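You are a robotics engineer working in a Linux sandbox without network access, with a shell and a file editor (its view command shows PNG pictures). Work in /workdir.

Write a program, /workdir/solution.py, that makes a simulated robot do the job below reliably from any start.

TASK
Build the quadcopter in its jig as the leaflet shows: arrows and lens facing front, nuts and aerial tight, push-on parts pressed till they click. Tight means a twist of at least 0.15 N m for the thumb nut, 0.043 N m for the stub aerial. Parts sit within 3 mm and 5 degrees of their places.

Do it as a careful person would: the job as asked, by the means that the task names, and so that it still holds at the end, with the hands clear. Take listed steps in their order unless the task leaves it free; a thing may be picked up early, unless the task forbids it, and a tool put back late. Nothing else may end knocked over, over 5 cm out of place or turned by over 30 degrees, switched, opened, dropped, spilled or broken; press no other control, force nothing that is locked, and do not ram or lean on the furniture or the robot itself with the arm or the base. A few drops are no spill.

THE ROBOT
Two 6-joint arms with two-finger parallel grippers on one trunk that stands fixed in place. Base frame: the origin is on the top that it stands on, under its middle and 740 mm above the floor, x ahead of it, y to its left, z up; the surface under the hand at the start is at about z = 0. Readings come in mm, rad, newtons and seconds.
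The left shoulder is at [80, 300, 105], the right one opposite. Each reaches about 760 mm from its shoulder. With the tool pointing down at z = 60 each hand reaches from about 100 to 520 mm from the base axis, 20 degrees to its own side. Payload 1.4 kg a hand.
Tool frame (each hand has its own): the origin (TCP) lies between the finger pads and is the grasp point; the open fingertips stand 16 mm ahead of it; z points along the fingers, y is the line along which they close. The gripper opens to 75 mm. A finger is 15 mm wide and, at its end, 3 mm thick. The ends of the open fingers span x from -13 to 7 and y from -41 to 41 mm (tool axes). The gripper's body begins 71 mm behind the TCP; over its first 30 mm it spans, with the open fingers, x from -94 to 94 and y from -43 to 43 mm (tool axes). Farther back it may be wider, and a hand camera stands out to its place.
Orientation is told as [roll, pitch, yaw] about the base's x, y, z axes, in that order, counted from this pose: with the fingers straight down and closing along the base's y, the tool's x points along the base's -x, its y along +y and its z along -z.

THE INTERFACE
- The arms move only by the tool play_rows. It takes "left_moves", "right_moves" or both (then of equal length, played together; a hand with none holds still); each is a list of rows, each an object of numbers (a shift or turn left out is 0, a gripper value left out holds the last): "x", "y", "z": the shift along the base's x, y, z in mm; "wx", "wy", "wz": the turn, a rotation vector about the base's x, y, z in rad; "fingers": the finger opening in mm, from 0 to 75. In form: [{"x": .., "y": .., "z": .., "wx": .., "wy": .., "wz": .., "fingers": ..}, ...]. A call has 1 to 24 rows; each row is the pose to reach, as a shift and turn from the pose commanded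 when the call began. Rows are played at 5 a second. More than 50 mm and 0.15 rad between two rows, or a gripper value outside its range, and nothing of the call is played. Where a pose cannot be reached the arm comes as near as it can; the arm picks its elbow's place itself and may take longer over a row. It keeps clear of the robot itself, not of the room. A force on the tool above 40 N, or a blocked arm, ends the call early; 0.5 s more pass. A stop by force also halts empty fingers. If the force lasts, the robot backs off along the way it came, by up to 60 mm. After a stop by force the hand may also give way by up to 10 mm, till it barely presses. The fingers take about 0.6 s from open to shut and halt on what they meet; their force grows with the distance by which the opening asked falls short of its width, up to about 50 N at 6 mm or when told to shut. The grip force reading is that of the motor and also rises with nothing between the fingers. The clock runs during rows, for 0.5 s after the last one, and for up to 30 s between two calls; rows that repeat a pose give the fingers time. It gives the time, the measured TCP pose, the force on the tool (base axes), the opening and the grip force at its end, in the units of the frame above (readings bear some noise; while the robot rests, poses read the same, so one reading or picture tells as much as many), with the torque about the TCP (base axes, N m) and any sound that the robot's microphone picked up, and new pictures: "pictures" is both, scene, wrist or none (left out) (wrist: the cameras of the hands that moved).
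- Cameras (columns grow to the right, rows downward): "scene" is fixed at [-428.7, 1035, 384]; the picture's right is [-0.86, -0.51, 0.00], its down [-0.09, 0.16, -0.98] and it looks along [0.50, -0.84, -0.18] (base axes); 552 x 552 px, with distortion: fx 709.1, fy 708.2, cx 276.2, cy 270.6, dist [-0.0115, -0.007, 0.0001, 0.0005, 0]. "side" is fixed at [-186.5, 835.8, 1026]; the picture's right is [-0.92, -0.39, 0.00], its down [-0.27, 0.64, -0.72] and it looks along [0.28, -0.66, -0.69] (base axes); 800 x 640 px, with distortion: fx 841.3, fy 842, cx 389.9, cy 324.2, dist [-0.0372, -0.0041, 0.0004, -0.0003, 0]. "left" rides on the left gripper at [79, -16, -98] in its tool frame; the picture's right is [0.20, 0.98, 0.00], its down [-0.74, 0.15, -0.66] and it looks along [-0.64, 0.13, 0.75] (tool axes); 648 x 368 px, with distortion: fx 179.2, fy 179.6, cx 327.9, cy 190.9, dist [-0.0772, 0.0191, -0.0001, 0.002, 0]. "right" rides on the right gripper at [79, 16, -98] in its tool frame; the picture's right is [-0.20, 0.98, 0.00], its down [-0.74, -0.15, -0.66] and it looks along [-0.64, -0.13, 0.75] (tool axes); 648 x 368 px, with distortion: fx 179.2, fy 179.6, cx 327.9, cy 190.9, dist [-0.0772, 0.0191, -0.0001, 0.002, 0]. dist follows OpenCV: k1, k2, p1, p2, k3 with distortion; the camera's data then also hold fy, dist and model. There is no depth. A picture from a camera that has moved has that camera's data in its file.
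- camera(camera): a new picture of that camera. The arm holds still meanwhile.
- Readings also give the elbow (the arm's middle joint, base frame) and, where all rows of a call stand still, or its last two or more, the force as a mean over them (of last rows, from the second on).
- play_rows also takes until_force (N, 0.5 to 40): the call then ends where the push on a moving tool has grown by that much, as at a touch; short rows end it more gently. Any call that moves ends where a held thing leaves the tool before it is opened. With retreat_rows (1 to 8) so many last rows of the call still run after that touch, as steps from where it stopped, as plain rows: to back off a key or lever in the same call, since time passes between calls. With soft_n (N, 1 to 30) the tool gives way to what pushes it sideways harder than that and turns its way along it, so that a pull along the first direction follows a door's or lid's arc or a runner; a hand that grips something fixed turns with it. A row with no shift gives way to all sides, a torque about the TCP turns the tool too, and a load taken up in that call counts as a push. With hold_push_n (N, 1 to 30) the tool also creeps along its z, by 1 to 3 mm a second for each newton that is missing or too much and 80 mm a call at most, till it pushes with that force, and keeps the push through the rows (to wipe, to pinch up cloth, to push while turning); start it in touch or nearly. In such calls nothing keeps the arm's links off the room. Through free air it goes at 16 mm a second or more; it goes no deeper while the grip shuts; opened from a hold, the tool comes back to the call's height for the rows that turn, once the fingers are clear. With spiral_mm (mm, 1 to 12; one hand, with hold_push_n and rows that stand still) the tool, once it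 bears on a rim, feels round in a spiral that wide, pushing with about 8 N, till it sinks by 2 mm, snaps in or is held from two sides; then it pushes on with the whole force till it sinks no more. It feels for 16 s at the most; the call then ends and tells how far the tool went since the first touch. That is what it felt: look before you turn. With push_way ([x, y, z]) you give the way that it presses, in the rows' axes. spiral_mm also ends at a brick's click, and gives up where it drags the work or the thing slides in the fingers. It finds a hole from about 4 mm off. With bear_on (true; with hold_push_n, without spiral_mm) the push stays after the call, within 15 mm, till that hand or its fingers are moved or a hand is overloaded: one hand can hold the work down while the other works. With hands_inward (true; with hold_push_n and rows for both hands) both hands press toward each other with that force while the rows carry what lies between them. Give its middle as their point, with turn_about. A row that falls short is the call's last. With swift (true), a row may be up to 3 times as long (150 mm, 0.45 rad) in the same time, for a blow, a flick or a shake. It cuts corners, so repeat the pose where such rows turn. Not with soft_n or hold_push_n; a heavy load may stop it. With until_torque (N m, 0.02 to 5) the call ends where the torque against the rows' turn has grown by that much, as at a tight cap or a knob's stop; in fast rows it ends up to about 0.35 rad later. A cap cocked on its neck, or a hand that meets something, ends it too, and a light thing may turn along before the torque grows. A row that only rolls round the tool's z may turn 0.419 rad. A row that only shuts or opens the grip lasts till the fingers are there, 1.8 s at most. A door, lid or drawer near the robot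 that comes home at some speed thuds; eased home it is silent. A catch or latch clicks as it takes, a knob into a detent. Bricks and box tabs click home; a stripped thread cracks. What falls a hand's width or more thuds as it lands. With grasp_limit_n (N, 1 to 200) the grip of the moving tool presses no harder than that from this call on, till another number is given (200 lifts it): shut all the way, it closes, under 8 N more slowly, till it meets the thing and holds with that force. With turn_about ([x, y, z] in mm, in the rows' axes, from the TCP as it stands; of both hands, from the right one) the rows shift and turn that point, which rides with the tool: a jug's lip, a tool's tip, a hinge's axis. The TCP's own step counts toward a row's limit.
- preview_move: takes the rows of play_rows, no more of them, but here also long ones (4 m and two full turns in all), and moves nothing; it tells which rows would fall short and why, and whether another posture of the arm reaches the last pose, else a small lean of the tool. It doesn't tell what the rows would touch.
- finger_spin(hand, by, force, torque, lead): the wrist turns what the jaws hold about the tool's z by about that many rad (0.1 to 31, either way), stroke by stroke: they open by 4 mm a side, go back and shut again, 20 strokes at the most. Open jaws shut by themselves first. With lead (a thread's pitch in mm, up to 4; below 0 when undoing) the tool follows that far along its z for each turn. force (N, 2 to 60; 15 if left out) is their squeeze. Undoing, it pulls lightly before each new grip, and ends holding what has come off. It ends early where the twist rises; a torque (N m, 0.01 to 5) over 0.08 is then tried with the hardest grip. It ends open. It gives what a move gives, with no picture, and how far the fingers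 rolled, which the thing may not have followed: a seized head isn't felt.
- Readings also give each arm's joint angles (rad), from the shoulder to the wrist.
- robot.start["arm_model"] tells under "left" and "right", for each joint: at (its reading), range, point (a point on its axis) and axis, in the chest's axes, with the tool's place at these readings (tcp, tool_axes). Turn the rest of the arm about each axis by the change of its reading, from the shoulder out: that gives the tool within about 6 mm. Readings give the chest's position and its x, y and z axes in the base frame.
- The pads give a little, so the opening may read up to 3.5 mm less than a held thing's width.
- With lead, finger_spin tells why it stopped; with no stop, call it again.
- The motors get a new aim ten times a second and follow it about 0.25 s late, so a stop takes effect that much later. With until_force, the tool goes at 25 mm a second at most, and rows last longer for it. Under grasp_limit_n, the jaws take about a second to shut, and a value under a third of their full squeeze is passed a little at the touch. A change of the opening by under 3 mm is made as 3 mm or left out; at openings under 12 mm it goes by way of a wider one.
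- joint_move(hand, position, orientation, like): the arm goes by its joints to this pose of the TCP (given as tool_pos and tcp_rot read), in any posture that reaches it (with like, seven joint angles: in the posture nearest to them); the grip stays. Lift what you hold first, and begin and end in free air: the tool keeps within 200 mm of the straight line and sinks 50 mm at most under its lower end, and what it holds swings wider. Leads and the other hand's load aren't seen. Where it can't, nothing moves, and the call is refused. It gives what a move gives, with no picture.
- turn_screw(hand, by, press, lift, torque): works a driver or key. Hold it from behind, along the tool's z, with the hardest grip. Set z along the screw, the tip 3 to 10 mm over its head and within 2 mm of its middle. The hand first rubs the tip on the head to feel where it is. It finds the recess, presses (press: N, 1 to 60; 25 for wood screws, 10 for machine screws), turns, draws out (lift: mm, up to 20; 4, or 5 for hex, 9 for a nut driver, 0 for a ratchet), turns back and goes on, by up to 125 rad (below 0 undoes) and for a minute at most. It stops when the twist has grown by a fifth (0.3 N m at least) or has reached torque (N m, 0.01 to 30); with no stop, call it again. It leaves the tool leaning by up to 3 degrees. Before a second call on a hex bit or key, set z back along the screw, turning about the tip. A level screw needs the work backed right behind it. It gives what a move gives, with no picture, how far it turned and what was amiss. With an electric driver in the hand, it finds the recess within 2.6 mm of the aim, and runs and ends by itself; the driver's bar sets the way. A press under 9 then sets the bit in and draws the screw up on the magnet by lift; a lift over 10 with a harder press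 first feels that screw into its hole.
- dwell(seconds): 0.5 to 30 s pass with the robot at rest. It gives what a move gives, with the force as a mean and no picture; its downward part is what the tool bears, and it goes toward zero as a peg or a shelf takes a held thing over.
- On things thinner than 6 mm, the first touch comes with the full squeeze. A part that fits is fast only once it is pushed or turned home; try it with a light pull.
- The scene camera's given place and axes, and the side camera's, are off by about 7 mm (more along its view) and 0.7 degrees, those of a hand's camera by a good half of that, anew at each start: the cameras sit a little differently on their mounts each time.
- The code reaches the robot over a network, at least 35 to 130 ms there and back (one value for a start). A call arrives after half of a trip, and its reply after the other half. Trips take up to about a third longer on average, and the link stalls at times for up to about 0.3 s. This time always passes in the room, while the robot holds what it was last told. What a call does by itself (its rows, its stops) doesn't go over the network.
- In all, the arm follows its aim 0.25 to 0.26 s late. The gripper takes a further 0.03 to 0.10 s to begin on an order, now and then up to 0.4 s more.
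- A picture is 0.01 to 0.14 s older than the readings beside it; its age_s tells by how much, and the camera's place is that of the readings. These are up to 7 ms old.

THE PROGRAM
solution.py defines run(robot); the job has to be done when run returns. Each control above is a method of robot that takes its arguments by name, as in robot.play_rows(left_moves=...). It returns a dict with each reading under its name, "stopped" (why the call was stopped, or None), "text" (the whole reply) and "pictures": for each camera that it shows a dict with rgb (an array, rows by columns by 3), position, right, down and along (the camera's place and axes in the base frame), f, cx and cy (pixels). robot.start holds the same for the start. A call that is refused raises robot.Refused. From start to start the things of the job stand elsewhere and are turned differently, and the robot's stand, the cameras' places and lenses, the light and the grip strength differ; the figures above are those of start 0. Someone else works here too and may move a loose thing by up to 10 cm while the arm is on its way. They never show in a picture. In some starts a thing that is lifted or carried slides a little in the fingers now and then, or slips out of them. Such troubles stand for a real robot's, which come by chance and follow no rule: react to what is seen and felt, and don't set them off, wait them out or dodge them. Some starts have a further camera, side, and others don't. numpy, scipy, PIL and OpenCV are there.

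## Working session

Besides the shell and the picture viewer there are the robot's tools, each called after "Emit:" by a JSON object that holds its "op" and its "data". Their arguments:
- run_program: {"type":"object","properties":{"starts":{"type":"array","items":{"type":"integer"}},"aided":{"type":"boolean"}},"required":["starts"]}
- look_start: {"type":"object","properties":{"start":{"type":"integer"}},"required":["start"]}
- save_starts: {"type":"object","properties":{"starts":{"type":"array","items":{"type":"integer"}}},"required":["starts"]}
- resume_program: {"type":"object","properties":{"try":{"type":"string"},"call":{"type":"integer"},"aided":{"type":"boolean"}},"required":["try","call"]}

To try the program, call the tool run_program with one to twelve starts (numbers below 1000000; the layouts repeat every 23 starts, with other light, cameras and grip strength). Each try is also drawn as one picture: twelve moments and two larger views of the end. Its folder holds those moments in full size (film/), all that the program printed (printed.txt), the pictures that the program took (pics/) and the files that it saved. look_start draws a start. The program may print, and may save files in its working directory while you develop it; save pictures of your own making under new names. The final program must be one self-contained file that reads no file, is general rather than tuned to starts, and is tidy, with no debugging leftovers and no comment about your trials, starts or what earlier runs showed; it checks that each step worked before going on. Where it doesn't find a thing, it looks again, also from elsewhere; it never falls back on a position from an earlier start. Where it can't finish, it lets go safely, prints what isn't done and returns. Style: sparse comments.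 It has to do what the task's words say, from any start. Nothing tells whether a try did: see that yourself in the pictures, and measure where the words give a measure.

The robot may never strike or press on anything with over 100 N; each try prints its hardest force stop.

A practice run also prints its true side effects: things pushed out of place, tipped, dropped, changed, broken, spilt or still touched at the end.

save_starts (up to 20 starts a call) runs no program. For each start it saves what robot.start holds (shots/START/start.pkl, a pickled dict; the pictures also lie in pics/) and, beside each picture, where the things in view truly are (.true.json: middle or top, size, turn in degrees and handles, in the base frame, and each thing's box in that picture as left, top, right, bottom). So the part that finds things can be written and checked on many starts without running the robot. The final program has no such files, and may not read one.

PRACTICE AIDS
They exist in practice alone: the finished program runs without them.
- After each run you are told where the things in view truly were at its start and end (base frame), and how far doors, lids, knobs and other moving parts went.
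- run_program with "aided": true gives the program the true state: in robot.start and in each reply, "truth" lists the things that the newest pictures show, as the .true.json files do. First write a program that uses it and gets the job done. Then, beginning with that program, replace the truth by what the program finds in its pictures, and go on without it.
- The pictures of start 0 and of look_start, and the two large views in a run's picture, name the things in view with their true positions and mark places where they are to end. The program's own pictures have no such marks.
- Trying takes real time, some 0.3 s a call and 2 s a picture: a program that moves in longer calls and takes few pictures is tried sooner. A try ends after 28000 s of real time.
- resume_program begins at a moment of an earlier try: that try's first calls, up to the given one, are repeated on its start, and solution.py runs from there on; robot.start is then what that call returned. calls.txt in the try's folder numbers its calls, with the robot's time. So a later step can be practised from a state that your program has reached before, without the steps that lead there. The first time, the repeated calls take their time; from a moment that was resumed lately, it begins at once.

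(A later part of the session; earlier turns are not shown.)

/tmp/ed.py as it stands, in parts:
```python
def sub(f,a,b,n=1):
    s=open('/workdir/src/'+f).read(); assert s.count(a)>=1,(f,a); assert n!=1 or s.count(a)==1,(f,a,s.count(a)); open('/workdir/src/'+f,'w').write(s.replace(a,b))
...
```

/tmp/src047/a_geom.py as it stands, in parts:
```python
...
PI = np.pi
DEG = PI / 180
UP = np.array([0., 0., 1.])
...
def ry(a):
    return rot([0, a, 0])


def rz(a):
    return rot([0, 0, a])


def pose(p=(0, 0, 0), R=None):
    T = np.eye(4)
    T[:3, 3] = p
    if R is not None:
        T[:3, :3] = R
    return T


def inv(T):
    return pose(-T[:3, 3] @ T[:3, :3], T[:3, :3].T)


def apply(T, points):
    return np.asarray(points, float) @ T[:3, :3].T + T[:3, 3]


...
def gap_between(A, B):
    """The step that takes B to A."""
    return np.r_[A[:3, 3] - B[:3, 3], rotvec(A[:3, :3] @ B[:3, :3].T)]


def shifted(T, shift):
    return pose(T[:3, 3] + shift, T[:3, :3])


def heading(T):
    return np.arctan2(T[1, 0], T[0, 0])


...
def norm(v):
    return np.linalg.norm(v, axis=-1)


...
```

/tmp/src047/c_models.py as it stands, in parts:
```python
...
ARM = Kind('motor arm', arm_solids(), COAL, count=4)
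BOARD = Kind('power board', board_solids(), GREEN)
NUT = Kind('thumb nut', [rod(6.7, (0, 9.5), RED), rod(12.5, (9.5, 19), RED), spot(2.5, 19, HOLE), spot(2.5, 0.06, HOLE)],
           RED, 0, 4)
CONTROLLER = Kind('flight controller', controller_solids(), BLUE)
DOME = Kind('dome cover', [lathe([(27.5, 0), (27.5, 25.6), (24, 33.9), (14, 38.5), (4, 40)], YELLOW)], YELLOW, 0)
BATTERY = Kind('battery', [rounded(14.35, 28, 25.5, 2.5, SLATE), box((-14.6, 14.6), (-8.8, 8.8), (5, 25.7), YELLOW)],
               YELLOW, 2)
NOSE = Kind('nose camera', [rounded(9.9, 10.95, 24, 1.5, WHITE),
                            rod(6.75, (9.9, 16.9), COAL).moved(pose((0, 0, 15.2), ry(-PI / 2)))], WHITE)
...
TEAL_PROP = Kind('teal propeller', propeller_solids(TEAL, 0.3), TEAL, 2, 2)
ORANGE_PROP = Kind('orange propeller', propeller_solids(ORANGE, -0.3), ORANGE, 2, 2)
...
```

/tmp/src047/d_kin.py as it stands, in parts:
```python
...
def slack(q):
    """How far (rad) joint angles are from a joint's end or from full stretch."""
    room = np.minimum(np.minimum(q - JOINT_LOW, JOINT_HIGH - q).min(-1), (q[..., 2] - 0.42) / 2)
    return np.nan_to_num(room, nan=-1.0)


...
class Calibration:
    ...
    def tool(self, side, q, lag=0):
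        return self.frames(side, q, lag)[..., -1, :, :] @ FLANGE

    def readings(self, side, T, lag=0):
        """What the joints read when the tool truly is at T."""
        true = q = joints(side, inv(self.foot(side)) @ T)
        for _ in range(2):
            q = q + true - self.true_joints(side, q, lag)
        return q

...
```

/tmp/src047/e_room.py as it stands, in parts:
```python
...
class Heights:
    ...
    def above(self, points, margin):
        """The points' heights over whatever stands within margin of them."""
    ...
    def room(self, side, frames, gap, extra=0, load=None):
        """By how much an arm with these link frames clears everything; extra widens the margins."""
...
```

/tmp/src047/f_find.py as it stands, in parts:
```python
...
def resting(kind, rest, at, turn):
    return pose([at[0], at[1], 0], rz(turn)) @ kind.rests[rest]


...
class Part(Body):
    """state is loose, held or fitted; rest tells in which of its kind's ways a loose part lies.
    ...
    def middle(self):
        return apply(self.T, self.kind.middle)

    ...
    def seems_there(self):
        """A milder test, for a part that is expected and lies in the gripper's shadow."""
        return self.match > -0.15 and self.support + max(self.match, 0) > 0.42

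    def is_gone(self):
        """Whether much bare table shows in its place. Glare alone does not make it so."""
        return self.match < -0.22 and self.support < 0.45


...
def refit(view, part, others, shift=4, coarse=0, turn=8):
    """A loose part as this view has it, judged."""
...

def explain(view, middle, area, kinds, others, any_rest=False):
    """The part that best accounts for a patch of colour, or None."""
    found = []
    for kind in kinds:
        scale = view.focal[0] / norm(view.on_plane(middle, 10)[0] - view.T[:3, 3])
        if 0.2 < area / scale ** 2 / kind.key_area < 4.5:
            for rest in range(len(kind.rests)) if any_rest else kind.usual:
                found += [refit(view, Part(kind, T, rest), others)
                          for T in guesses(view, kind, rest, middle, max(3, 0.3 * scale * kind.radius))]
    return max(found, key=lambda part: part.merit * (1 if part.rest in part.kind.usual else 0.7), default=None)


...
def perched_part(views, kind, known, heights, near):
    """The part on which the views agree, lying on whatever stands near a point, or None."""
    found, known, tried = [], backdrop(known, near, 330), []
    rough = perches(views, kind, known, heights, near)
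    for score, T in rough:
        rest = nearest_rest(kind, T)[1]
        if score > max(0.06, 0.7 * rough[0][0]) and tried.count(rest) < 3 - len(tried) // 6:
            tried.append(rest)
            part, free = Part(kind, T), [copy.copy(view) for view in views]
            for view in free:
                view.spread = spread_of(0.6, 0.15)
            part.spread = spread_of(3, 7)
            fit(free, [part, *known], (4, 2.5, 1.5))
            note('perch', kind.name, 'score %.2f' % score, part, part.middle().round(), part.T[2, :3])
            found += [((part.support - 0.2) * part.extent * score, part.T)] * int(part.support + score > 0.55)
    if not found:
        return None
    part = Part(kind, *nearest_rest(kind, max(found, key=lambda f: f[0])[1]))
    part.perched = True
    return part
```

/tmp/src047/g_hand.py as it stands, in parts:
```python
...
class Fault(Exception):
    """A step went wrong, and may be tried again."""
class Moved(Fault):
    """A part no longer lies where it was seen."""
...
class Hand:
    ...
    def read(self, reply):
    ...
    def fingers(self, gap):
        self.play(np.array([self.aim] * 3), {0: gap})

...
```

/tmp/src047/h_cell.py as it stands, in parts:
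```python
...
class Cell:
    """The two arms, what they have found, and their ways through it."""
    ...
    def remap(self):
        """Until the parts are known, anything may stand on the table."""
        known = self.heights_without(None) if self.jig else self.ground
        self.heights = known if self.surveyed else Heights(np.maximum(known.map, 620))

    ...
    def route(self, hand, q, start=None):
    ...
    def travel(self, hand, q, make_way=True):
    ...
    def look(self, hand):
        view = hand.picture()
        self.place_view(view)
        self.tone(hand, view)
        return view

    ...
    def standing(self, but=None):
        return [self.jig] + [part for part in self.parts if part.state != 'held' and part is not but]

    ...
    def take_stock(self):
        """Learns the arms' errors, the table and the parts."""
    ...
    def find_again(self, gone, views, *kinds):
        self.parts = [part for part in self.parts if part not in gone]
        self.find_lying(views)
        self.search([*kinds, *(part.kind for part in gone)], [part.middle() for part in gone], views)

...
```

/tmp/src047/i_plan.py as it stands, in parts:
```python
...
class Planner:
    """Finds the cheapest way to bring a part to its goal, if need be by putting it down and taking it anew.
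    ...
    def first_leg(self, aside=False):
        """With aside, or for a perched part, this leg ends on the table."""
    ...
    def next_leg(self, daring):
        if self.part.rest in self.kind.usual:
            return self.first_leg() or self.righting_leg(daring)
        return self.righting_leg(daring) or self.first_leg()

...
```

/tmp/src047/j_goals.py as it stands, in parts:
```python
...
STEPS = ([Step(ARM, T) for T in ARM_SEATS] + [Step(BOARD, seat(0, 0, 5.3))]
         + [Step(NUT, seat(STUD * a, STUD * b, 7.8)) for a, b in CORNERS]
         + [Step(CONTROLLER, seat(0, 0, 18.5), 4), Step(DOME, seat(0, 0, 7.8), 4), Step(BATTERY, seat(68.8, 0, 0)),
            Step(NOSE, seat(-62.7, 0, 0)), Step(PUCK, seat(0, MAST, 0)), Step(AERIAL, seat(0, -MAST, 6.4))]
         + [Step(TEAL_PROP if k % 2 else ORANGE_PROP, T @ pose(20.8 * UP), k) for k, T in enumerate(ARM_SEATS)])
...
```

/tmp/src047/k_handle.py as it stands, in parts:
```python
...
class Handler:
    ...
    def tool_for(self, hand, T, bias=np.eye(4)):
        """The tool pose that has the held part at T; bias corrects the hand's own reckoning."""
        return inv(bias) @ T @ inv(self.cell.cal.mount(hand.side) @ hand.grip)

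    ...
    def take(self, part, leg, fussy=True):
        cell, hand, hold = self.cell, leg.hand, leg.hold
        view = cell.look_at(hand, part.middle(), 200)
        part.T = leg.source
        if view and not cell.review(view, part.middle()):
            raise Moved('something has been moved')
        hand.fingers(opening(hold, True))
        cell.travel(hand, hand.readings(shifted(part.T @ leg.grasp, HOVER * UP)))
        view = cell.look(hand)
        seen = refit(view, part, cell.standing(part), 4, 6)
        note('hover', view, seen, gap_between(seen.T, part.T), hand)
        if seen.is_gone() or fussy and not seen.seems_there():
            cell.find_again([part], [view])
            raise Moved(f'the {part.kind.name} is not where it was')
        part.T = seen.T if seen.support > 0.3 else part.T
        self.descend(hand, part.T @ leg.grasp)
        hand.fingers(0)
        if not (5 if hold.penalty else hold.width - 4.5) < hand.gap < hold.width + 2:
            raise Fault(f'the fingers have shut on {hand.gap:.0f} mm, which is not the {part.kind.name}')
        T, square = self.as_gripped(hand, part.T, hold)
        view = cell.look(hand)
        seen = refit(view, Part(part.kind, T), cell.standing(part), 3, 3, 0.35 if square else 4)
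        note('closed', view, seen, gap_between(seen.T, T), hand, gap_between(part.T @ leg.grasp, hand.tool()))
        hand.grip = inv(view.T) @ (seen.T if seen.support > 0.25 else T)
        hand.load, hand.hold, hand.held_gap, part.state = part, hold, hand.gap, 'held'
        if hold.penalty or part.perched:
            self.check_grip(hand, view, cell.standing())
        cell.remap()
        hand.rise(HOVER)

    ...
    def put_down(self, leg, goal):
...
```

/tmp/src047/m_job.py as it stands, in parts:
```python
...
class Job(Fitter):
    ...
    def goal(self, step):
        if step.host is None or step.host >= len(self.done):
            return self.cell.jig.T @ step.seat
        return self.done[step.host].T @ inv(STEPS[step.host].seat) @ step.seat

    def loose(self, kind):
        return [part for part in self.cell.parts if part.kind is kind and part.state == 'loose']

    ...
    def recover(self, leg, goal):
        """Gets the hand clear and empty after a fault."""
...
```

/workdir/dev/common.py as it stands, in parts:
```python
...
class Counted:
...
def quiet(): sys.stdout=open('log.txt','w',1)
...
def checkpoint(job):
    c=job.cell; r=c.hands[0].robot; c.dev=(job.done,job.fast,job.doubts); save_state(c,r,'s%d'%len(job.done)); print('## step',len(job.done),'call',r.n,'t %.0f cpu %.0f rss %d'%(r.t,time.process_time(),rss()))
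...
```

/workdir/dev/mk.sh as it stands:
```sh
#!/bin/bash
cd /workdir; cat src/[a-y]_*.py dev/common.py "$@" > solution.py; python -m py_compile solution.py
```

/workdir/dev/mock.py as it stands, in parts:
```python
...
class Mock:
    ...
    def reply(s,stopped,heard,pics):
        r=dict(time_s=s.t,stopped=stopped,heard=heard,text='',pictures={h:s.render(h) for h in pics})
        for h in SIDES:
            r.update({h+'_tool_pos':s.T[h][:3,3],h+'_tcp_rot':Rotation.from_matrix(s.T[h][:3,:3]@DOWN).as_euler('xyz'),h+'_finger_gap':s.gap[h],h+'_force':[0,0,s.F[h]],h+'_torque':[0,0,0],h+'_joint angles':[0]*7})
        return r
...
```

```bash
cd /workdir && cat > /tmp/p.py <<'EOF'
exec(open('/tmp/ed.py').read())
sub('f_find.py','''    def is_gone(self):''','''    def evidence(self):
        return max(self.support - 0.2, 0.01) * self.extent

    def is_gone(self):''')
sub('f_find.py','''def explain(view,''','''def other_way(view, seen, others):
    """For a part that looks much the same lying in other ways: one that suits a close view clearly better, or None."""
    kind, found = seen.kind, []
    if kind in (BOARD, CONTROLLER, NOSE, NUT):
        turn = heading(seen.T @ inv(kind.rests[seen.rest]))
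        for rest, T in enumerate(kind.rests):
            for quarter in range(4 if kind.fold or abs(T[2, 2]) < 0.9 else 1):
                found.append(refit(view, Part(kind, resting(kind, rest, seen.middle(), turn + quarter * PI / 2), rest), others, 4, 2))
    best = max(found, key=Part.evidence, default=None)
    return best if best and best.seems_there() and best.evidence() > 1.2 * seen.evidence() else None


def explain(view,''')
sub('f_find.py','''[((part.support - 0.2) * part.extent * score, part.T)]''','''[(part.evidence() * score, part.T)]''')
sub('k_handle.py','''        if seen.is_gone() or fussy''','''        better = not part.perched and other_way(view, seen, cell.standing(part))
        if better and norm(gap_between(better.T, seen.T)[3:]) > 0.5:
            part.T, part.rest = better.T, better.rest
            cell.remap()
            raise Moved(f'the {part.kind.name} lies in another way than it seemed')
        if seen.is_gone() or fussy''')
EOF
python /tmp/p.py; cat src/a_geom.py | sed -n 1,87p; cat src/g_hand.py
```

```text
"""Builds the quadcopter in its jig, guided by shape models fitted to the hand cameras' pictures."""
import collections
import contextlib
import copy
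import functools
import itertools

import cv2
import numpy as np
from scipy.spatial import ConvexHull
from scipy.spatial.transform import Rotation

PI = np.pi
DEG = PI / 180
UP = np.array([0., 0., 1.])
DOWN = np.diag([-1., 1., -1.])


# ---------------------------------------------------------------- poses

def rot(v):
    return cv2.Rodrigues(np.array(v, float))[0]


def rotvec(R):
    w = np.array([R[2, 1] - R[1, 2], R[0, 2] - R[2, 0], R[1, 0] - R[0, 1]]) / 2
    angle = np.arctan2(np.sqrt(w @ w), (np.trace(R[:3, :3]) - 1) / 2)
    return w / np.sinc(angle / PI) if angle < 3 else Rotation.from_matrix(R[:3, :3]).as_rotvec()


def rx(a):
    return rot([a, 0, 0])


def ry(a):
    return rot([0, a, 0])


def rz(a):
    return rot([0, 0, a])


def pose(p=(0, 0, 0), R=None):
    T = np.eye(4)
    T[:3, 3] = p
    if R is not None:
        T[:3, :3] = R
    return T


def inv(T):
    return pose(-T[:3, 3] @ T[:3, :3], T[:3, :3].T)


def apply(T, points):
    return np.asarray(points, float) @ T[:3, :3].T + T[:3, 3]


def nudged(T, step):
    """T shifted by step[:3] and turned about its own origin by step[3:], both in the outer axes."""
    return pose(T[:3, 3] + step[:3], rot(step[3:]) @ T[:3, :3])


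def gap_between(A, B):
    """The step that takes B to A."""
    return np.r_[A[:3, 3] - B[:3, 3], rotvec(A[:3, :3] @ B[:3, :3].T)]


def shifted(T, shift):
    return pose(T[:3, 3] + shift, T[:3, :3])


def heading(T):
    return np.arctan2(T[1, 0], T[0, 0])


def wrap(a, period=2 * PI):
    return (a + period / 2) % period - period / 2


def norm(v):
    return np.linalg.norm(v, axis=-1)


def unit(v):
    return v / np.maximum(norm(v), 1e-9)[..., None]



# ---------------------------------------------------------------- one arm

BAND = np.array([0.15, 0.27, 0.2, 0.17, 0.17, 0.15]) * DEG
STIFFNESS = np.array([80., 80, 80, 10, 10, 10])
ROW_KEYS = ('x', 'y', 'z', 'wx', 'wy', 'wz')


class Fault(Exception):
    """A step went wrong, and may be tried again."""


class Moved(Fault):
    """A part no longer lies where it was seen."""


class GiveUp(Exception):
    """The job cannot be finished."""


class Hand:
    """An arm with its gripper and camera.

    q is what the joints read and aim what they were last told; friction keeps the two up to BAND apart.
    load is the part in the fingers and grip its pose in the camera's frame. failed lists postures that went wrong.
    """

    def __init__(self, robot, side, calibration):
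        self.robot, self.side, self.cal = robot, side, calibration
        self.q = self.load = self.hold = self.grip = self.held_gap = None
        self.sounds = []
        self.lag, self.finger_fits, self.table_colours, self.failed = 0.0, [], [], []
        self.read(robot.start)
        self.aim = self.q

    def read(self, reply):
        turn = Rotation.from_euler('xyz', reply[self.side + '_tcp_rot']).as_matrix() @ DOWN
        q = joints(self.side, pose(reply[self.side + '_tool_pos'], turn))
        q = np.where(np.isfinite(q), q, np.delete(reply[self.side + '_joint angles'], 2))
        if self.q is not None:
            self.lag = np.clip(self.lag + (q[0] - self.q[0]) / (0.08 * DEG), -1, 1)
        self.q, self.reply = q, reply
        self.sounds += [str(reply['heard'])] if reply.get('heard') else []
        self.gap, self.force = reply[self.side + '_finger_gap'], np.array(reply[self.side + '_force'])

    def frames(self, q=None):
        return self.cal.frames(self.side, self.q if q is None else q, self.lag)

    def tool(self, q=None):
        return self.frames(q)[..., -1, :, :] @ FLANGE

    def camera(self):
        return self.tool() @ self.cal.mount(self.side)

    def readings(self, T):
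        return self.cal.readings(self.side, T, self.lag)

    def slack(self, q):
        """Both the readings and the true angles have to stay within the joints' ranges."""
        return np.minimum(slack(q), slack(q + self.cal.errors[self.side][OFFSET]) - 0.02)

    def within_range(self, q):
        offset = self.cal.errors[self.side][OFFSET]
        return np.clip(q, JOINT_LOW + np.maximum(0.02 - offset, 0) + 0.03, JOINT_HIGH - np.maximum(0.02 + offset, 0) - 0.03)

    def play(self, aims, fingers=None, look=False, **how):
        """Plays joint aims as rows and tells why they were stopped, if they were. fingers maps rows to openings."""
        if not np.isfinite(aims).all():
            raise Fault(f'the {self.side} arm cannot reach there')
        jump = gap_between(forward(self.side, aims[0]), forward(self.side, self.aim))
        if max(norm(jump[:3]) / 49, norm(jump[3:]) / 0.145) > (3 if how.get('swift') else 1):
            self.ease(aims[0], 0)
        for k in range(0, len(aims), 24):
            start = forward(self.side, self.aim)
            steps = np.array([gap_between(T, start) for T in forward(self.side, aims[k:k + 24])])
            for before, step in zip(steps[:, 3:], steps[1:, 3:]):
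                step -= 2 * PI * unit(step) * (norm(step - before) > PI)
            rows = [dict(zip(ROW_KEYS, step.tolist())) for step in steps]
            for row, gap in (fingers or {}).items():
                if k <= row < k + 24:
                    rows[row - k]['fingers'] = float(gap)
            try:
                self.read(self.robot.play_rows(**{self.side + '_moves': rows}, pictures='wrist' if look else 'none', **how))
            except self.robot.Refused as refusal:
                raise Fault(f'a move was refused: {refusal}') from None
            stopped = self.reply['stopped'] or 'short' in self.reply['text'] and 'fell short'
            self.aim = self.q if stopped else aims[k:k + 24][-1]
            if self.load and self.gap < self.held_gap - 6:
                raise Fault(f'the {self.load.kind.name} has slipped out')
            if stopped:
                return stopped
        return None

    def sweep(self, q, stride=40):
        """Goes straight through joint space, easing in and out."""
        lead = np.where(abs(q - self.q) > 0.3 * DEG, np.sign(q - self.q) * BAND, np.clip(self.aim - self.q, -3 * BAND, 3 * BAND))
        T = forward(self.side, np.linspace(self.aim, q + lead, 21))
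        moves, turns = norm(np.diff(T[:, :3, 3], axis=0)), norm(norm(np.diff(T[:, :3, :3], axis=0))) / np.sqrt(2)
        steps = np.r_[0.4, np.ones(int(20 * max(moves.max() / stride, turns.max() / 0.125))), 0.6, 0.25, 0.06]
        aims = self.aim + (steps.cumsum() / steps.sum())[:, None] * (q + lead - self.aim)
        stopped = self.play(aims)
        if not stopped and abs(self.q - q).max() > 1.5 * DEG:
            stopped = self.play(np.array([self.aim] * 4))
        miss = gap_between(forward(self.side, q), forward(self.side, self.q))
        if stopped or norm(miss[:3]) > 12 or norm(miss[3:]) > 5 * DEG:
            note('held up', said(self), self.q, q, self)
            self.relax()
            raise Fault(f'the {self.side} arm was held up on its way')
        self.aim = self.aim + 0.4 * (self.q - q)

    def line(self, T, stride=10, **how):
        """Goes in a straight line to a true pose."""
        here = self.tool()
        step = gap_between(T, here)
        n = int(max(norm(step[:3]) / stride, norm(step[3:]) / 0.1)) + 1
        q = self.readings(np.array([nudged(here, step * k / n) for k in range(n + 1)]))
        if self.slack(q[1:]).min() < min(self.slack(q[0]), 0):
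            raise Fault(f'the {self.side} arm cannot reach there')
        way, lead = q[-1] - q[0], self.aim - self.q
        lead = np.where(abs(way) > 0.07 * DEG, np.sign(way) * np.maximum(np.sign(way) * lead, 0.8 * BAND), lead)
        return self.play(q[1:] + np.clip(lead, -3 * BAND, 3 * BAND), **how)

    def settle(self, T, within=0.7, tries=3):
        """Takes out what friction has left between the tool and a pose."""
        for _ in range(tries):
            miss = gap_between(T, self.tool())
            if norm(miss[:3] * [1, 1, 0.7]) < within and norm(miss[3:]) < within * DEG:
                break
            self.line(T)

    def rise(self, height):
        """Goes straight up, as far as the arm reaches."""
        ups = np.array([shifted(self.tool(), h * UP) for h in np.linspace(height, 1, 9)])
        within = self.slack(self.readings(ups)) > 0.002
        if within.any():
            self.line(ups[within.argmax()])

    def bear_down(self, T, force):
        """Pushes straight down on what holds the tool up at T, and tells how high the tool then truly is."""
        q = self.readings(T)
        frames = links(self.side, q)
        torques = force * np.cross(joint_axes(frames), forward(self.side, q)[:3, 3] - frames[:, :3, 3])[:, 2] / 1000
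        flex = torques * self.cal.errors[self.side][FLEX]
        self.ease(q - flex - torques / STIFFNESS)
        return self.tool(self.q + flex)[2, 3]

    def ease(self, aim, rest=2):
        """Shifts the aim gently, and waits there for so many rows."""
        step = gap_between(forward(self.side, aim), forward(self.side, self.aim))
        n = int(max(norm(step[:3]) / 8, norm(step[3:]) / 0.05)) + 1
        return self.play(np.vstack([np.linspace(self.aim, aim, n + 1)[1:]] + [aim] * rest))

    def relax(self):
        """Stops pressing on whatever the arm touches, and takes where it comes to rest as the aim."""
        self.ease(self.q)
        self.aim = self.q

    def fingers(self, gap):
        self.play(np.array([self.aim] * 3), {0: gap})

    def picture(self):
        self.play(self.aim[None], look=True)
        view = View(self.reply['pictures'][self.side], self.camera())
        view.side, view.q, view.lag, view.gap = self.side, self.q, self.lag, self.gap
        return view

    def find_mount(self, view):
        """Places the camera on the gripper by where it sees the open fingers."""
        seen, fingers = copy.copy(view), Body(gripper_model(round(self.gap)), np.eye(4))
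        seen.T, seen.spread, seen.riders = MOUNT[self.side], spread_of(2.6, 0.4), []
        fit([seen], [fingers], (7, 4, 2.5))
        if fingers.support > 0.55:
            self.finger_fits.append(gap_between(seen.T, MOUNT[self.side]))
            self.cal.set_mount(self.side, np.median(self.finger_fits, 0), seen.doubt)
```

```bash
cd /workdir && cat > dev/e22.py <<'EOF'
def truths(c,kind,near):
    out=[]
    for h in sorted(c.hands,key=lambda h:-h.reply['time_s'])[:1]:
        out+=[(t['centre'],t.get('yaw'),t.get('tilt')) for t in h.reply.get('truth',[]) if kind.name in t['name']]
    return sorted(out,key=lambda t:norm(near[:2]-t[0][:2]))[:1]
def drop_trial(job,rng,kind,where):
    c=job.cell; goal=job.goal(next(s for s in STEPS[::-1] if s.kind is kind))
    ok=[p for p in job.loose(kind) if p.rest in kind.usual and not p.perched]
    if not ok: return
    part=ok[rng.integers(len(ok))]
    leg=Planner(c,part,goal).first_leg(aside=True)
    if not leg: return
    hand=leg.hand
    try:
        job.take(part,leg)
        for _ in range(300):
            at=c.jig.T[:3,3]+rng.uniform(-95,95,3) if where=='jig' else rng.uniform([150,-300,0],[450,300,0])
            if where!='jig' and abs(at-c.jig.T[:3,3])[:2].max()<140: continue
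            T=pose(at*[1,1,0],rz(rng.uniform(0,7))@ry(rng.uniform(0,0.7))@rz(rng.uniform(0,7)))@pose(-part.middle())@part.T
            T=shifted(T,(rng.uniform(20,50 if where=='jig' else 90)-c.heights.above(apply(T,kind.skin),4).min())*UP)
            q=hand.readings(job.tool_for(hand,T))
            if hand.slack(q)>0.05 and c.room(hand,q,4)>3 and c.route(hand,q): break
        else: raise Fault('no drop place')
        c.travel(hand,q)
    except Fault as f:
        print('setup fault',f); job.recover(leg,goal); return
    print('\nDROP',kind.name,'on',where,apply(T,kind.middle).round(),'t %.0f'%c.hands[0].robot.t)
    before=set(c.parts); hand.load=None; hand.fingers(min(hand.gap+16,75)); hand.fingers(10)
    part.T,part.state=pose(hand.tool()[:3,3]*[1,1,0]),'loose'
    c.find_again([part],[c.look(hand)])
    keep={p for p in before if p.kind is kind and p is not part}; moves=0
    for k in range(9):
        new=[p for p in c.parts if p.kind is kind and p not in keep]
        if not new: print('RESULT lost'); return
        p=new[0]; print('found',p.middle().round(),'rest',p.rest,'perched',p.perched,'tilt %.0f'%(np.arccos(p.T[2,2].clip(-1,1))/DEG),'truth',truths(c,kind,p.middle()),'t %.0f'%c.hands[0].robot.t)
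        if not p.perched and p.rest in kind.usual and (kind not in (NOSE,NUT,CONTROLLER,BOARD)): print('RESULT usual after',k); return
        leg=Planner(c,p,goal).next_leg(min(k,6))
        if not leg: print('RESULT no grasp'); return
        print('leg',leg.hand.side,'cost %.1f'%leg.cost,'pen %.1f'%leg.hold.penalty,'to rest',leg.rest,'last',leg.last)
        try:
            job.take(p,leg,fussy=moves<2); fine=not p.perched and p.rest==0; job.put_down(leg,goal)
            if fine: print('RESULT upright after',k,truths(c,kind,p.middle())); return
        except Fault as f:
            print('Trying again',f); moves+=isinstance(f,Moved)
            if not isinstance(f,Moved): leg.hand.failed.append(leg.hand.readings((leg.source if p.state=='loose' else leg.target)@leg.grasp))
            job.recover(leg,goal)
    print('RESULT stuck')
def drops(job,kinds,seed):
    rng=np.random.default_rng(seed)
    try:
        for k in range(40):
            try: drop_trial(job,rng,kinds[rng.integers(len(kinds))],'jig' if rng.random()<0.3 else 'table')
            except (Fault,GiveUp) as e: print('RESULT raised',e)
            for h in job.cell.hands: h.failed=[]
    except BaseException: traceback.print_exc(file=sys.stdout)
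    print('END')
def run(robot):
    quiet(); robot=Counted(robot); robot.cap=1500; job=Job(Cell(robot)); job.cell.take_stock(); checkpoint(job)
    drops(job,[ARM,ARM,ARM,ARM,NUT,NUT,TEAL_PROP,ORANGE_PROP,NOSE,CONTROLLER,BATTERY,BATTERY,BOARD,DOME,DOME],int(robot.t*100))
EOF
cat /tmp/mock21.py; sed 's/e21/e22/' /tmp/mock21.py > /tmp/mock22.py; MOCK=1 timeout 200 python /tmp/mock22.py 3 2>&1 | grep -v '^\(hover\|held\|closed\|down\|left\|perch\)' | cut -c1-170 | head -50
```

```text
exec(open('dev/mock.py').read().split("if __name__")[0]); exec(open('dev/e21.py').read())
m=Mock(13,1,0); os.makedirs('/tmp/mock',exist_ok=True); os.chdir('/tmp/mock')
def drop(p):
    H=Heights(0,[apply(b.T,s.points) for b in [m.c.jig]+[q for q in m.parts if q is not p] for s in b.model.solids]); p.T=shifted(p.T,-H.above(apply(p.T,p.fine),0).min()*UP); print('MOCK at',p.middle().round())
m.drop=drop
r=Counted(m); r.cap=520; job=Job(Cell(r)); job.cell.take_stock(); drops(job,[ARM,NUT,TEAL_PROP,PUCK],1)

DROP thumb nut on table [190. -58.  68.] t 204
MOCK at [189. -60.  14.]
found [189. -62.  12.] rest 0 perched False tilt 0 truth [] t 207
leg right cost 2.6 pen 0.0 to rest 0 last True
MOCK at [ 230. -156.   14.]
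RESULT upright after 0 []

DROP motor arm on table [174. 213.  49.] t 265
MOCK at [174. 214.  29.]
found [170. 214.   7.] rest 0 perched False tilt 0 truth [] t 282
RESULT usual after 0

DROP positioning puck on table [ 172. -145.   63.] t 305
MOCK at [ 174. -146.   14.]
found [ 173. -146.   12.] rest 1 perched False tilt 80 truth [] t 308
RESULT usual after 0

DROP teal propeller on table [187. 140.  57.] t 340
MOCK at [189. 141.  10.]
found [188. 141.   7.] rest 0 perched False tilt 0 truth [] t 344
RESULT usual after 0

DROP thumb nut on table [155.  -4.  48.] t 372
MOCK at [155.  -5.  14.]
found [159. -10.  12.] rest 2 perched False tilt 59 truth [] t 375
leg left cost 1.2 pen 0.5 to rest None last False
MOCK at [196.  74.  13.]
found [195.  73.  12.] rest 0 perched False tilt 0 truth [] t 406
leg right cost 2.6 pen 0.0 to rest 0 last True
MOCK at [194. -70.  13.]
RESULT upright after 1 []

DROP teal propeller on table [185. -84.  67.] t 462
MOCK at [185. -84.  30.]
found [185. -96.   7.] rest 0 perched False tilt 0 truth [] t 487
RESULT usual after 0
Traceback (most recent call last):
  File "<string>", line 52, in drops
  File "<string>", line 15, in drop_trial
  File "/workdir/src/k_handle.py", line 58, in take
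    cell.find_again([part], [view])
    ~~~~~~~~~~~~~~~^^^^^^^^^^^^^^^^
  File "/workdir/src/h_cell.py", line 403, in find_again
    self.search([*kinds, *(part.kind for part in gone)], [part.middle() for part in gone], views)
    ~~~~~~~~~~~^^^^^^^^^^^^^^^^^^^^^^^^^^^^^^^^^^^^^^^^^^^^^^^^^^^^^^^^^^^^^^^^^^^^^^^^^^^^^^^^^^
  File "/workdir/src/h_cell.py", line 423, in search
    self.search_round(kinds, point, views)
    ~~~~~~~~~~~~~~~~~^^^^^^^^^^^^^^^^^^^^^
  File "/workdir/src/h_cell.py", line 409, in search_round
```

```bash
cd /workdir && rm -rf /tmp/src048 && cp -r src /tmp/src048 && dev/mk.sh dev/e22.py
```

```text
(no output)
```

Emit:
{"op": "run_program", "data": {"starts": [1,4,7,12,15,21], "aided": true}}

```text
start 1: the program ran to its end; ended at 1501 s after 638 calls; force stops 0; side effects: none; picture: runs/048_start1/film.png
truly, at the start (base frame, mm): motor arm middle [236.0, -12.0, 14.0], turned -106.0 degrees; motor arm middle [333.0, 321.0, 14.0], turned 145.0 degrees; motor arm middle [382.0, 220.0, 14.0], turned -14.0 degrees; motor arm middle [208.0, 124.0, 14.0], turned 154.0 degrees; power board middle [333.0, -106.0, 10.0], turned -91.0 degrees; small battery middle [116.0, 391.0, 13.0], turned -82.0 degrees; thumb nut middle [235.0, 354.0, 10.0], turned -125.0 degrees; thumb nut middle [181.0, 483.0, 10.0], turned -85.0 degrees; thumb nut middle [457.0, 442.0, 10.0], turned -105.0 degrees; thumb nut middle [337.0, 451.0, 10.0], turned -168.0 degrees; flight controller middle [232.0, -259.0, 5.0], turned 54.0 degrees; dome cover middle [620.0, -245.0, 20.0], turned -177.0 degrees; nose camera middle [610.0, 368.0, 12.0], turned 178.0 degrees; stub aerial middle [428.0, 509.0, 21.0], turned -118.0 degrees; positioning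 puck middle [302.0, -226.0, 12.0], turned -26.0 degrees; teal propeller middle [141.0, -91.0, 9.0], turned 129.0 degrees
truly, at the end (base frame, mm): motor arm middle [236.0, -12.0, 14.0], turned -106.0 degrees; motor arm middle [177.0, 65.0, 14.0], turned 91.0 degrees; motor arm middle [382.0, 220.0, 14.0], turned -14.0 degrees; motor arm middle [207.0, 123.0, 14.0], turned 152.0 degrees; power board middle [235.0, 203.0, 10.0], turned 0.0 degrees; small battery middle [212.0, 137.0, 23.0], turned -168.0 degrees; thumb nut middle [127.0, 97.0, 10.0], turned 6.0 degrees; thumb nut middle [187.0, -14.0, 10.0], turned -97.0 degrees; thumb nut middle [457.0, 442.0, 10.0], turned -105.0 degrees; thumb nut middle [337.0, 451.0, 10.0], turned -168.0 degrees; flight controller middle [232.0, -259.0, 5.0], turned 54.0 degrees; dome cover middle [620.0, -245.0, 20.0], turned -177.0 degrees; nose camera middle [610.0, 368.0, 12.0], turned 178.0 degrees; stub aerial middle [428.0, 509.0, 21.0], turned -118.0 degrees; positioning puck middle [302.0, -226.0, 12.0], turned -26.0 degrees; teal propeller middle [141.0, -91.0, 9.0], turned 129.0 degrees

start 4: the program ran to its end; ended at 1501 s after 669 calls; force stops 0; side effects: none; picture: runs/048_start4/film.png
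truly, at the start (base frame, mm): motor arm middle [202.0, 23.0, 14.0], turned -120.0 degrees; motor arm middle [317.0, 288.0, 14.0], turned 35.0 degrees; motor arm middle [371.0, 174.0, 14.0], turned -3.0 degrees; motor arm middle [542.0, 320.0, 14.0], turned -42.0 degrees; power board middle [217.0, -205.0, 10.0], turned 127.0 degrees; small battery middle [244.0, 178.0, 13.0], turned -141.0 degrees; thumb nut middle [191.0, 323.0, 10.0], turned -77.0 degrees; thumb nut middle [136.0, 398.0, 10.0], turned -36.0 degrees; thumb nut middle [403.0, 357.0, 10.0], turned -100.0 degrees; thumb nut middle [318.0, 414.0, 10.0], turned -91.0 degrees; flight controller middle [249.0, -68.0, 5.0], turned -158.0 degrees; dome cover middle [380.0, -388.0, 20.0], turned -167.0 degrees; nose camera middle [507.0, 459.0, 12.0], turned -81.0 degrees; stub aerial middle [371.0, 454.0, 21.0], turned -110.0 degrees; positioning puck middle [392.0, -145.0, 12.0], turned -171.0 degrees; teal propeller middle [280.0, -431.0, 9.0], turned -26.0 degrees
truly, at the end (base frame, mm): motor arm middle [112.0, 84.0, 14.0], turned -171.0 degrees; motor arm middle [317.0, 288.0, 14.0], turned 35.0 degrees; motor arm middle [360.0, 175.0, 14.0], turned -3.0 degrees; motor arm middle [542.0, 320.0, 14.0], turned -42.0 degrees; power board middle [217.0, -205.0, 10.0], turned 127.0 degrees; small battery middle [203.0, -17.0, 15.0], turned 158.0 degrees; thumb nut middle [228.0, 137.0, 10.0], turned -24.0 degrees; thumb nut middle [136.0, 398.0, 10.0], turned -36.0 degrees; thumb nut middle [218.0, 66.0, 10.0], turned 86.0 degrees; thumb nut middle [156.0, 161.0, 10.0], turned 170.0 degrees; flight controller middle [249.0, -68.0, 5.0], turned -158.0 degrees; dome cover middle [380.0, -388.0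, 20.0], turned -167.0 degrees; nose camera middle [507.0, 459.0, 12.0], turned -81.0 degrees; stub aerial middle [371.0, 454.0, 21.0], turned -110.0 degrees; positioning puck middle [392.0, -145.0, 12.0], turned -171.0 degrees; teal propeller middle [351.0, -259.0, 9.0], turned -125.0 degrees

start 7: the program ran to its end; ended at 1505 s after 647 calls; force stops 0; side effects: quad dome is still touched; picture: runs/048_start7/film.png
truly, at the start (base frame, mm): motor arm middle [472.0, 216.0, 14.0], turned -125.0 degrees; motor arm middle [206.0, 24.0, 14.0], turned -62.0 degrees; motor arm middle [435.0, 348.0, 14.0], turned 2.0 degrees; motor arm middle [262.0, 167.0, 14.0], turned -15.0 degrees; power board middle [300.0, -224.0, 10.0], turned 17.0 degrees; thumb nut middle [135.0, 313.0, 10.0], turned -103.0 degrees; thumb nut middle [207.0, 331.0, 10.0], turned -96.0 degrees; thumb nut middle [321.0, 303.0, 10.0], turned -54.0 degrees; thumb nut middle [306.0, 436.0, 10.0], turned -83.0 degrees; flight controller middle [433.0, -225.0, 5.0], turned -130.0 degrees; dome cover middle [364.0, -388.0, 20.0], turned 31.0 degrees; nose camera middle [496.0, 443.0, 12.0], turned 136.0 degrees; stub aerial middle [250.0, 430.0, 7.0], turned -137.0 degrees; positioning puck middle [207.0, -78.0, 12.0], turned -89.0 degrees; teal propeller middle [124.0, -169.0, 9.0], turned -175.0 degrees; orange propeller middle [432.0, -413.0, 9.0], turned -99.0 degrees
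truly, at the end (base frame, mm): motor arm middle [472.0, 216.0, 14.0], turned -125.0 degrees; motor arm middle [205.0, 94.0, 14.0], turned -37.0 degrees; motor arm middle [435.0, 348.0, 14.0], turned 2.0 degrees; motor arm middle [262.0, 167.0, 14.0], turned -15.0 degrees; power board middle [300.0, -224.0, 10.0], turned 17.0 degrees; small battery middle [212.0, 225.0, 13.0], turned -5.0 degrees; thumb nut middle [135.0, 313.0, 10.0], turned -103.0 degrees; thumb nut middle [207.0, 331.0, 10.0], turned -96.0 degrees; thumb nut middle [276.0, 184.0, 12.0], turned 29.0 degrees; thumb nut middle [306.0, 436.0, 10.0], turned -83.0 degrees; flight controller middle [433.0, -225.0, 5.0], turned -130.0 degrees; dome cover middle [349.0, 192.0, 105.0], turned -19.0 degrees; nose camera middle [304.0, 271.0, 12.0], turned -30.0 degrees; stub aerial middle [250.0, 430.0, 7.0], turned -137.0 degrees; positioning puck middle [207.0, -78.0, 12.0], turned -89.0 degrees; teal propeller middle [124.0, -169.0, 9.0], turned -175.0 degrees

start 12: the program ran to its end; ended at 1503 s after 658 calls; force stops 0; side effects: none; picture: runs/048_start12/film.png
truly, at the start (base frame, mm): motor arm middle [223.0, 209.0, 14.0], turned -90.0 degrees; motor arm middle [325.0, 213.0, 14.0], turned 153.0 degrees; motor arm middle [183.0, 367.0, 14.0], turned 58.0 degrees; motor arm middle [471.0, 177.0, 14.0], turned 99.0 degrees; power board middle [193.0, 14.0, 10.0], turned -93.0 degrees; small battery middle [480.0, 300.0, 13.0], turned 66.0 degrees; thumb nut middle [163.0, 248.0, 10.0], turned -80.0 degrees; thumb nut middle [411.0, 358.0, 10.0], turned 66.0 degrees; thumb nut middle [265.0, 374.0, 10.0], turned -68.0 degrees; thumb nut middle [347.0, 454.0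, 10.0], turned -154.0 degrees; flight controller middle [496.0, -300.0, 5.0], turned -95.0 degrees; dome cover middle [176.0, -325.0, 20.0], turned 74.0 degrees; nose camera middle [631.0, 300.0, 12.0], turned -26.0 degrees; stub aerial middle [485.0, 454.0, 21.0], turned -102.0 degrees; positioning puck middle [299.0, -185.0, 12.0], turned -102.0 degrees; teal propeller middle [246.0, -125.0, 9.0], turned 19.0 degrees
truly, at the end (base frame, mm): motor arm middle [200.0, 170.0, 14.0], turned 150.0 degrees; motor arm middle [325.0, 213.0, 14.0], turned 153.0 degrees; motor arm middle [150.0, -84.0, 14.0], turned -141.0 degrees; motor arm middle [471.0, 177.0, 14.0], turned 99.0 degrees; power board middle [159.0, 96.0, 10.0], turned -30.0 degrees; small battery middle [350.0, 16.0, 48.0], turned -9.0 degrees; thumb nut middle [163.0, 248.0, 10.0], turned -80.0 degrees; thumb nut middle [290.0, 168.0, 10.0], turned -21.0 degrees; thumb nut middle [265.0, 374.0, 10.0], turned -68.0 degrees; thumb nut middle [347.0, 454.0, 10.0], turned -154.0 degrees; flight controller middle [496.0, -300.0, 5.0], turned -95.0 degrees; dome cover middle [225.0, -178.0, 20.0], turned -65.0 degrees; nose camera middle [363.0, 271.0, 12.0], turned 0.0 degrees; stub aerial middle [485.0, 454.0, 21.0], turned -102.0 degrees; positioning puck middle [299.0, -185.0, 12.0], turned -102.0 degrees; teal propeller middle [246.0, -125.0, 9.0], turned 19.0 degrees

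start 15: the program ran to its end; ended at 1500 s after 647 calls; force stops 0; side effects: none; picture: runs/048_start15/film.png
truly, at the start (base frame, mm): motor arm middle [139.0, 176.0, 14.0], turned -82.0 degrees; motor arm middle [447.0, 211.0, 14.0], turned -93.0 degrees; motor arm middle [118.0, 418.0, 14.0], turned -29.0 degrees; motor arm middle [568.0, 310.0, 14.0], turned 137.0 degrees; power board middle [485.0, -305.0, 10.0], turned 174.0 degrees; small battery middle [482.0, 383.0, 13.0], turned -76.0 degrees; thumb nut middle [295.0, 275.0, 10.0], turned -42.0 degrees; thumb nut middle [283.0, 424.0, 10.0], turned -6.0 degrees; thumb nut middle [369.0, 223.0, 10.0], turned 144.0 degrees; thumb nut middle [200.0, 383.0, 10.0], turned -77.0 degrees; flight controller middle [257.0, -173.0, 5.0], turned 133.0 degrees; dome cover middle [127.0, -156.0, 20.0], turned 106.0 degrees; nose camera middle [559.0, 446.0, 12.0], turned -20.0 degrees; stub aerial middle [380.0, 444.0, 21.0], turned -60.0 degrees; positioning puck middle [407.0, -101.0, 12.0], turned -167.0 degrees; teal propeller middle [181.0, 19.0, 9.0], turned -118.0 degrees
truly, at the end (base frame, mm): motor arm middle [139.0, 176.0, 14.0], turned -82.0 degrees; motor arm middle [447.0, 211.0, 14.0], turned -93.0 degrees; motor arm middle [201.0, 111.0, 14.0], turned 29.0 degrees; motor arm middle [568.0, 310.0, 14.0], turned 137.0 degrees; power board middle [373.0, 333.0, 10.0], turned -60.0 degrees; small battery middle [250.0, 82.0, 13.0], turned -45.0 degrees; thumb nut middle [295.0, 275.0, 10.0], turned -42.0 degrees; thumb nut middle [265.0, 205.0, 10.0], turned -27.0 degrees; thumb nut middle [338.0, 204.0, 10.0], turned 114.0 degrees; thumb nut middle [200.0,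 383.0, 10.0], turned -77.0 degrees; flight controller middle [257.0, -173.0, 5.0], turned 133.0 degrees; dome cover middle [374.0, -250.0, 20.0], turned 17.0 degrees; nose camera middle [559.0, 446.0, 12.0], turned -20.0 degrees; stub aerial middle [380.0, 444.0, 21.0], turned -60.0 degrees; positioning puck middle [407.0, -103.0, 11.0], turned -123.0 degrees; teal propeller middle [181.0, 19.0, 8.0], turned -118.0 degrees

start 21: the program ran to its end; ended at 1502 s after 711 calls; force stops 0; side effects: none; picture: runs/048_start21/film.png
truly, at the start (base frame, mm): motor arm middle [165.0, 10.0, 14.0], turned 86.0 degrees; motor arm middle [254.0, 304.0, 14.0], turned -169.0 degrees; motor arm middle [406.0, 305.0, 14.0], turned -99.0 degrees; motor arm middle [556.0, 380.0, 14.0], turned -24.0 degrees; power board middle [235.0, -196.0, 10.0], turned -56.0 degrees; small battery middle [322.0, 169.0, 13.0], turned -72.0 degrees; thumb nut middle [275.0, 247.0, 10.0], turned -92.0 degrees; thumb nut middle [211.0, 424.0, 10.0], turned -98.0 degrees; thumb nut middle [196.0, 359.0, 10.0], turned -80.0 degrees; thumb nut middle [245.0, 362.0, 10.0], turned -63.0 degrees; flight controller middle [246.0, -36.0, 5.0], turned -157.0 degrees; dome cover middle [318.0, -402.0, 20.0], turned -122.0 degrees; nose camera middle [347.0, 267.0, 12.0], turned -71.0 degrees; stub aerial middle [356.0, 425.0, 21.0], turned -104.0 degrees; positioning puck middle [348.0, -300.0, 12.0], turned -95.0 degrees; teal propeller middle [421.0, -220.0, 9.0], turned 159.0 degrees
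truly, at the end (base frame, mm): motor arm middle [188.0, 262.0, 14.0], turned -153.0 degrees; motor arm middle [122.0, 108.0, 14.0], turned 22.0 degrees; motor arm middle [406.0, 305.0, 14.0], turned -98.0 degrees; motor arm middle [366.0, 293.0, 10.0], turned -88.0 degrees; power board middle [196.0, 136.0, 24.0], turned 47.0 degrees; small battery middle [259.0, 169.0, 13.0], turned -60.0 degrees; thumb nut middle [275.0, 247.0, 10.0], turned -92.0 degrees; thumb nut middle [211.0, 424.0, 10.0], turned -98.0 degrees; thumb nut middle [196.0, 359.0, 10.0], turned -80.0 degrees; thumb nut middle [148.0, -1.0, 12.0], turned -96.0 degrees; flight controller middle [317.0, 192.0, 5.0], turned -60.0 degrees; dome cover middle [411.0, -250.0, 20.0], turned -88.0 degrees; nose camera middle [342.0, 268.0, 12.0], turned -75.0 degrees; stub aerial middle [356.0, 425.0, 21.0], turned -104.0 degrees; positioning puck middle [348.0, -300.0, 12.0], turned -95.0 degrees; teal propeller middle [366.0, -153.0, 9.0], turned -131.0 degrees
```

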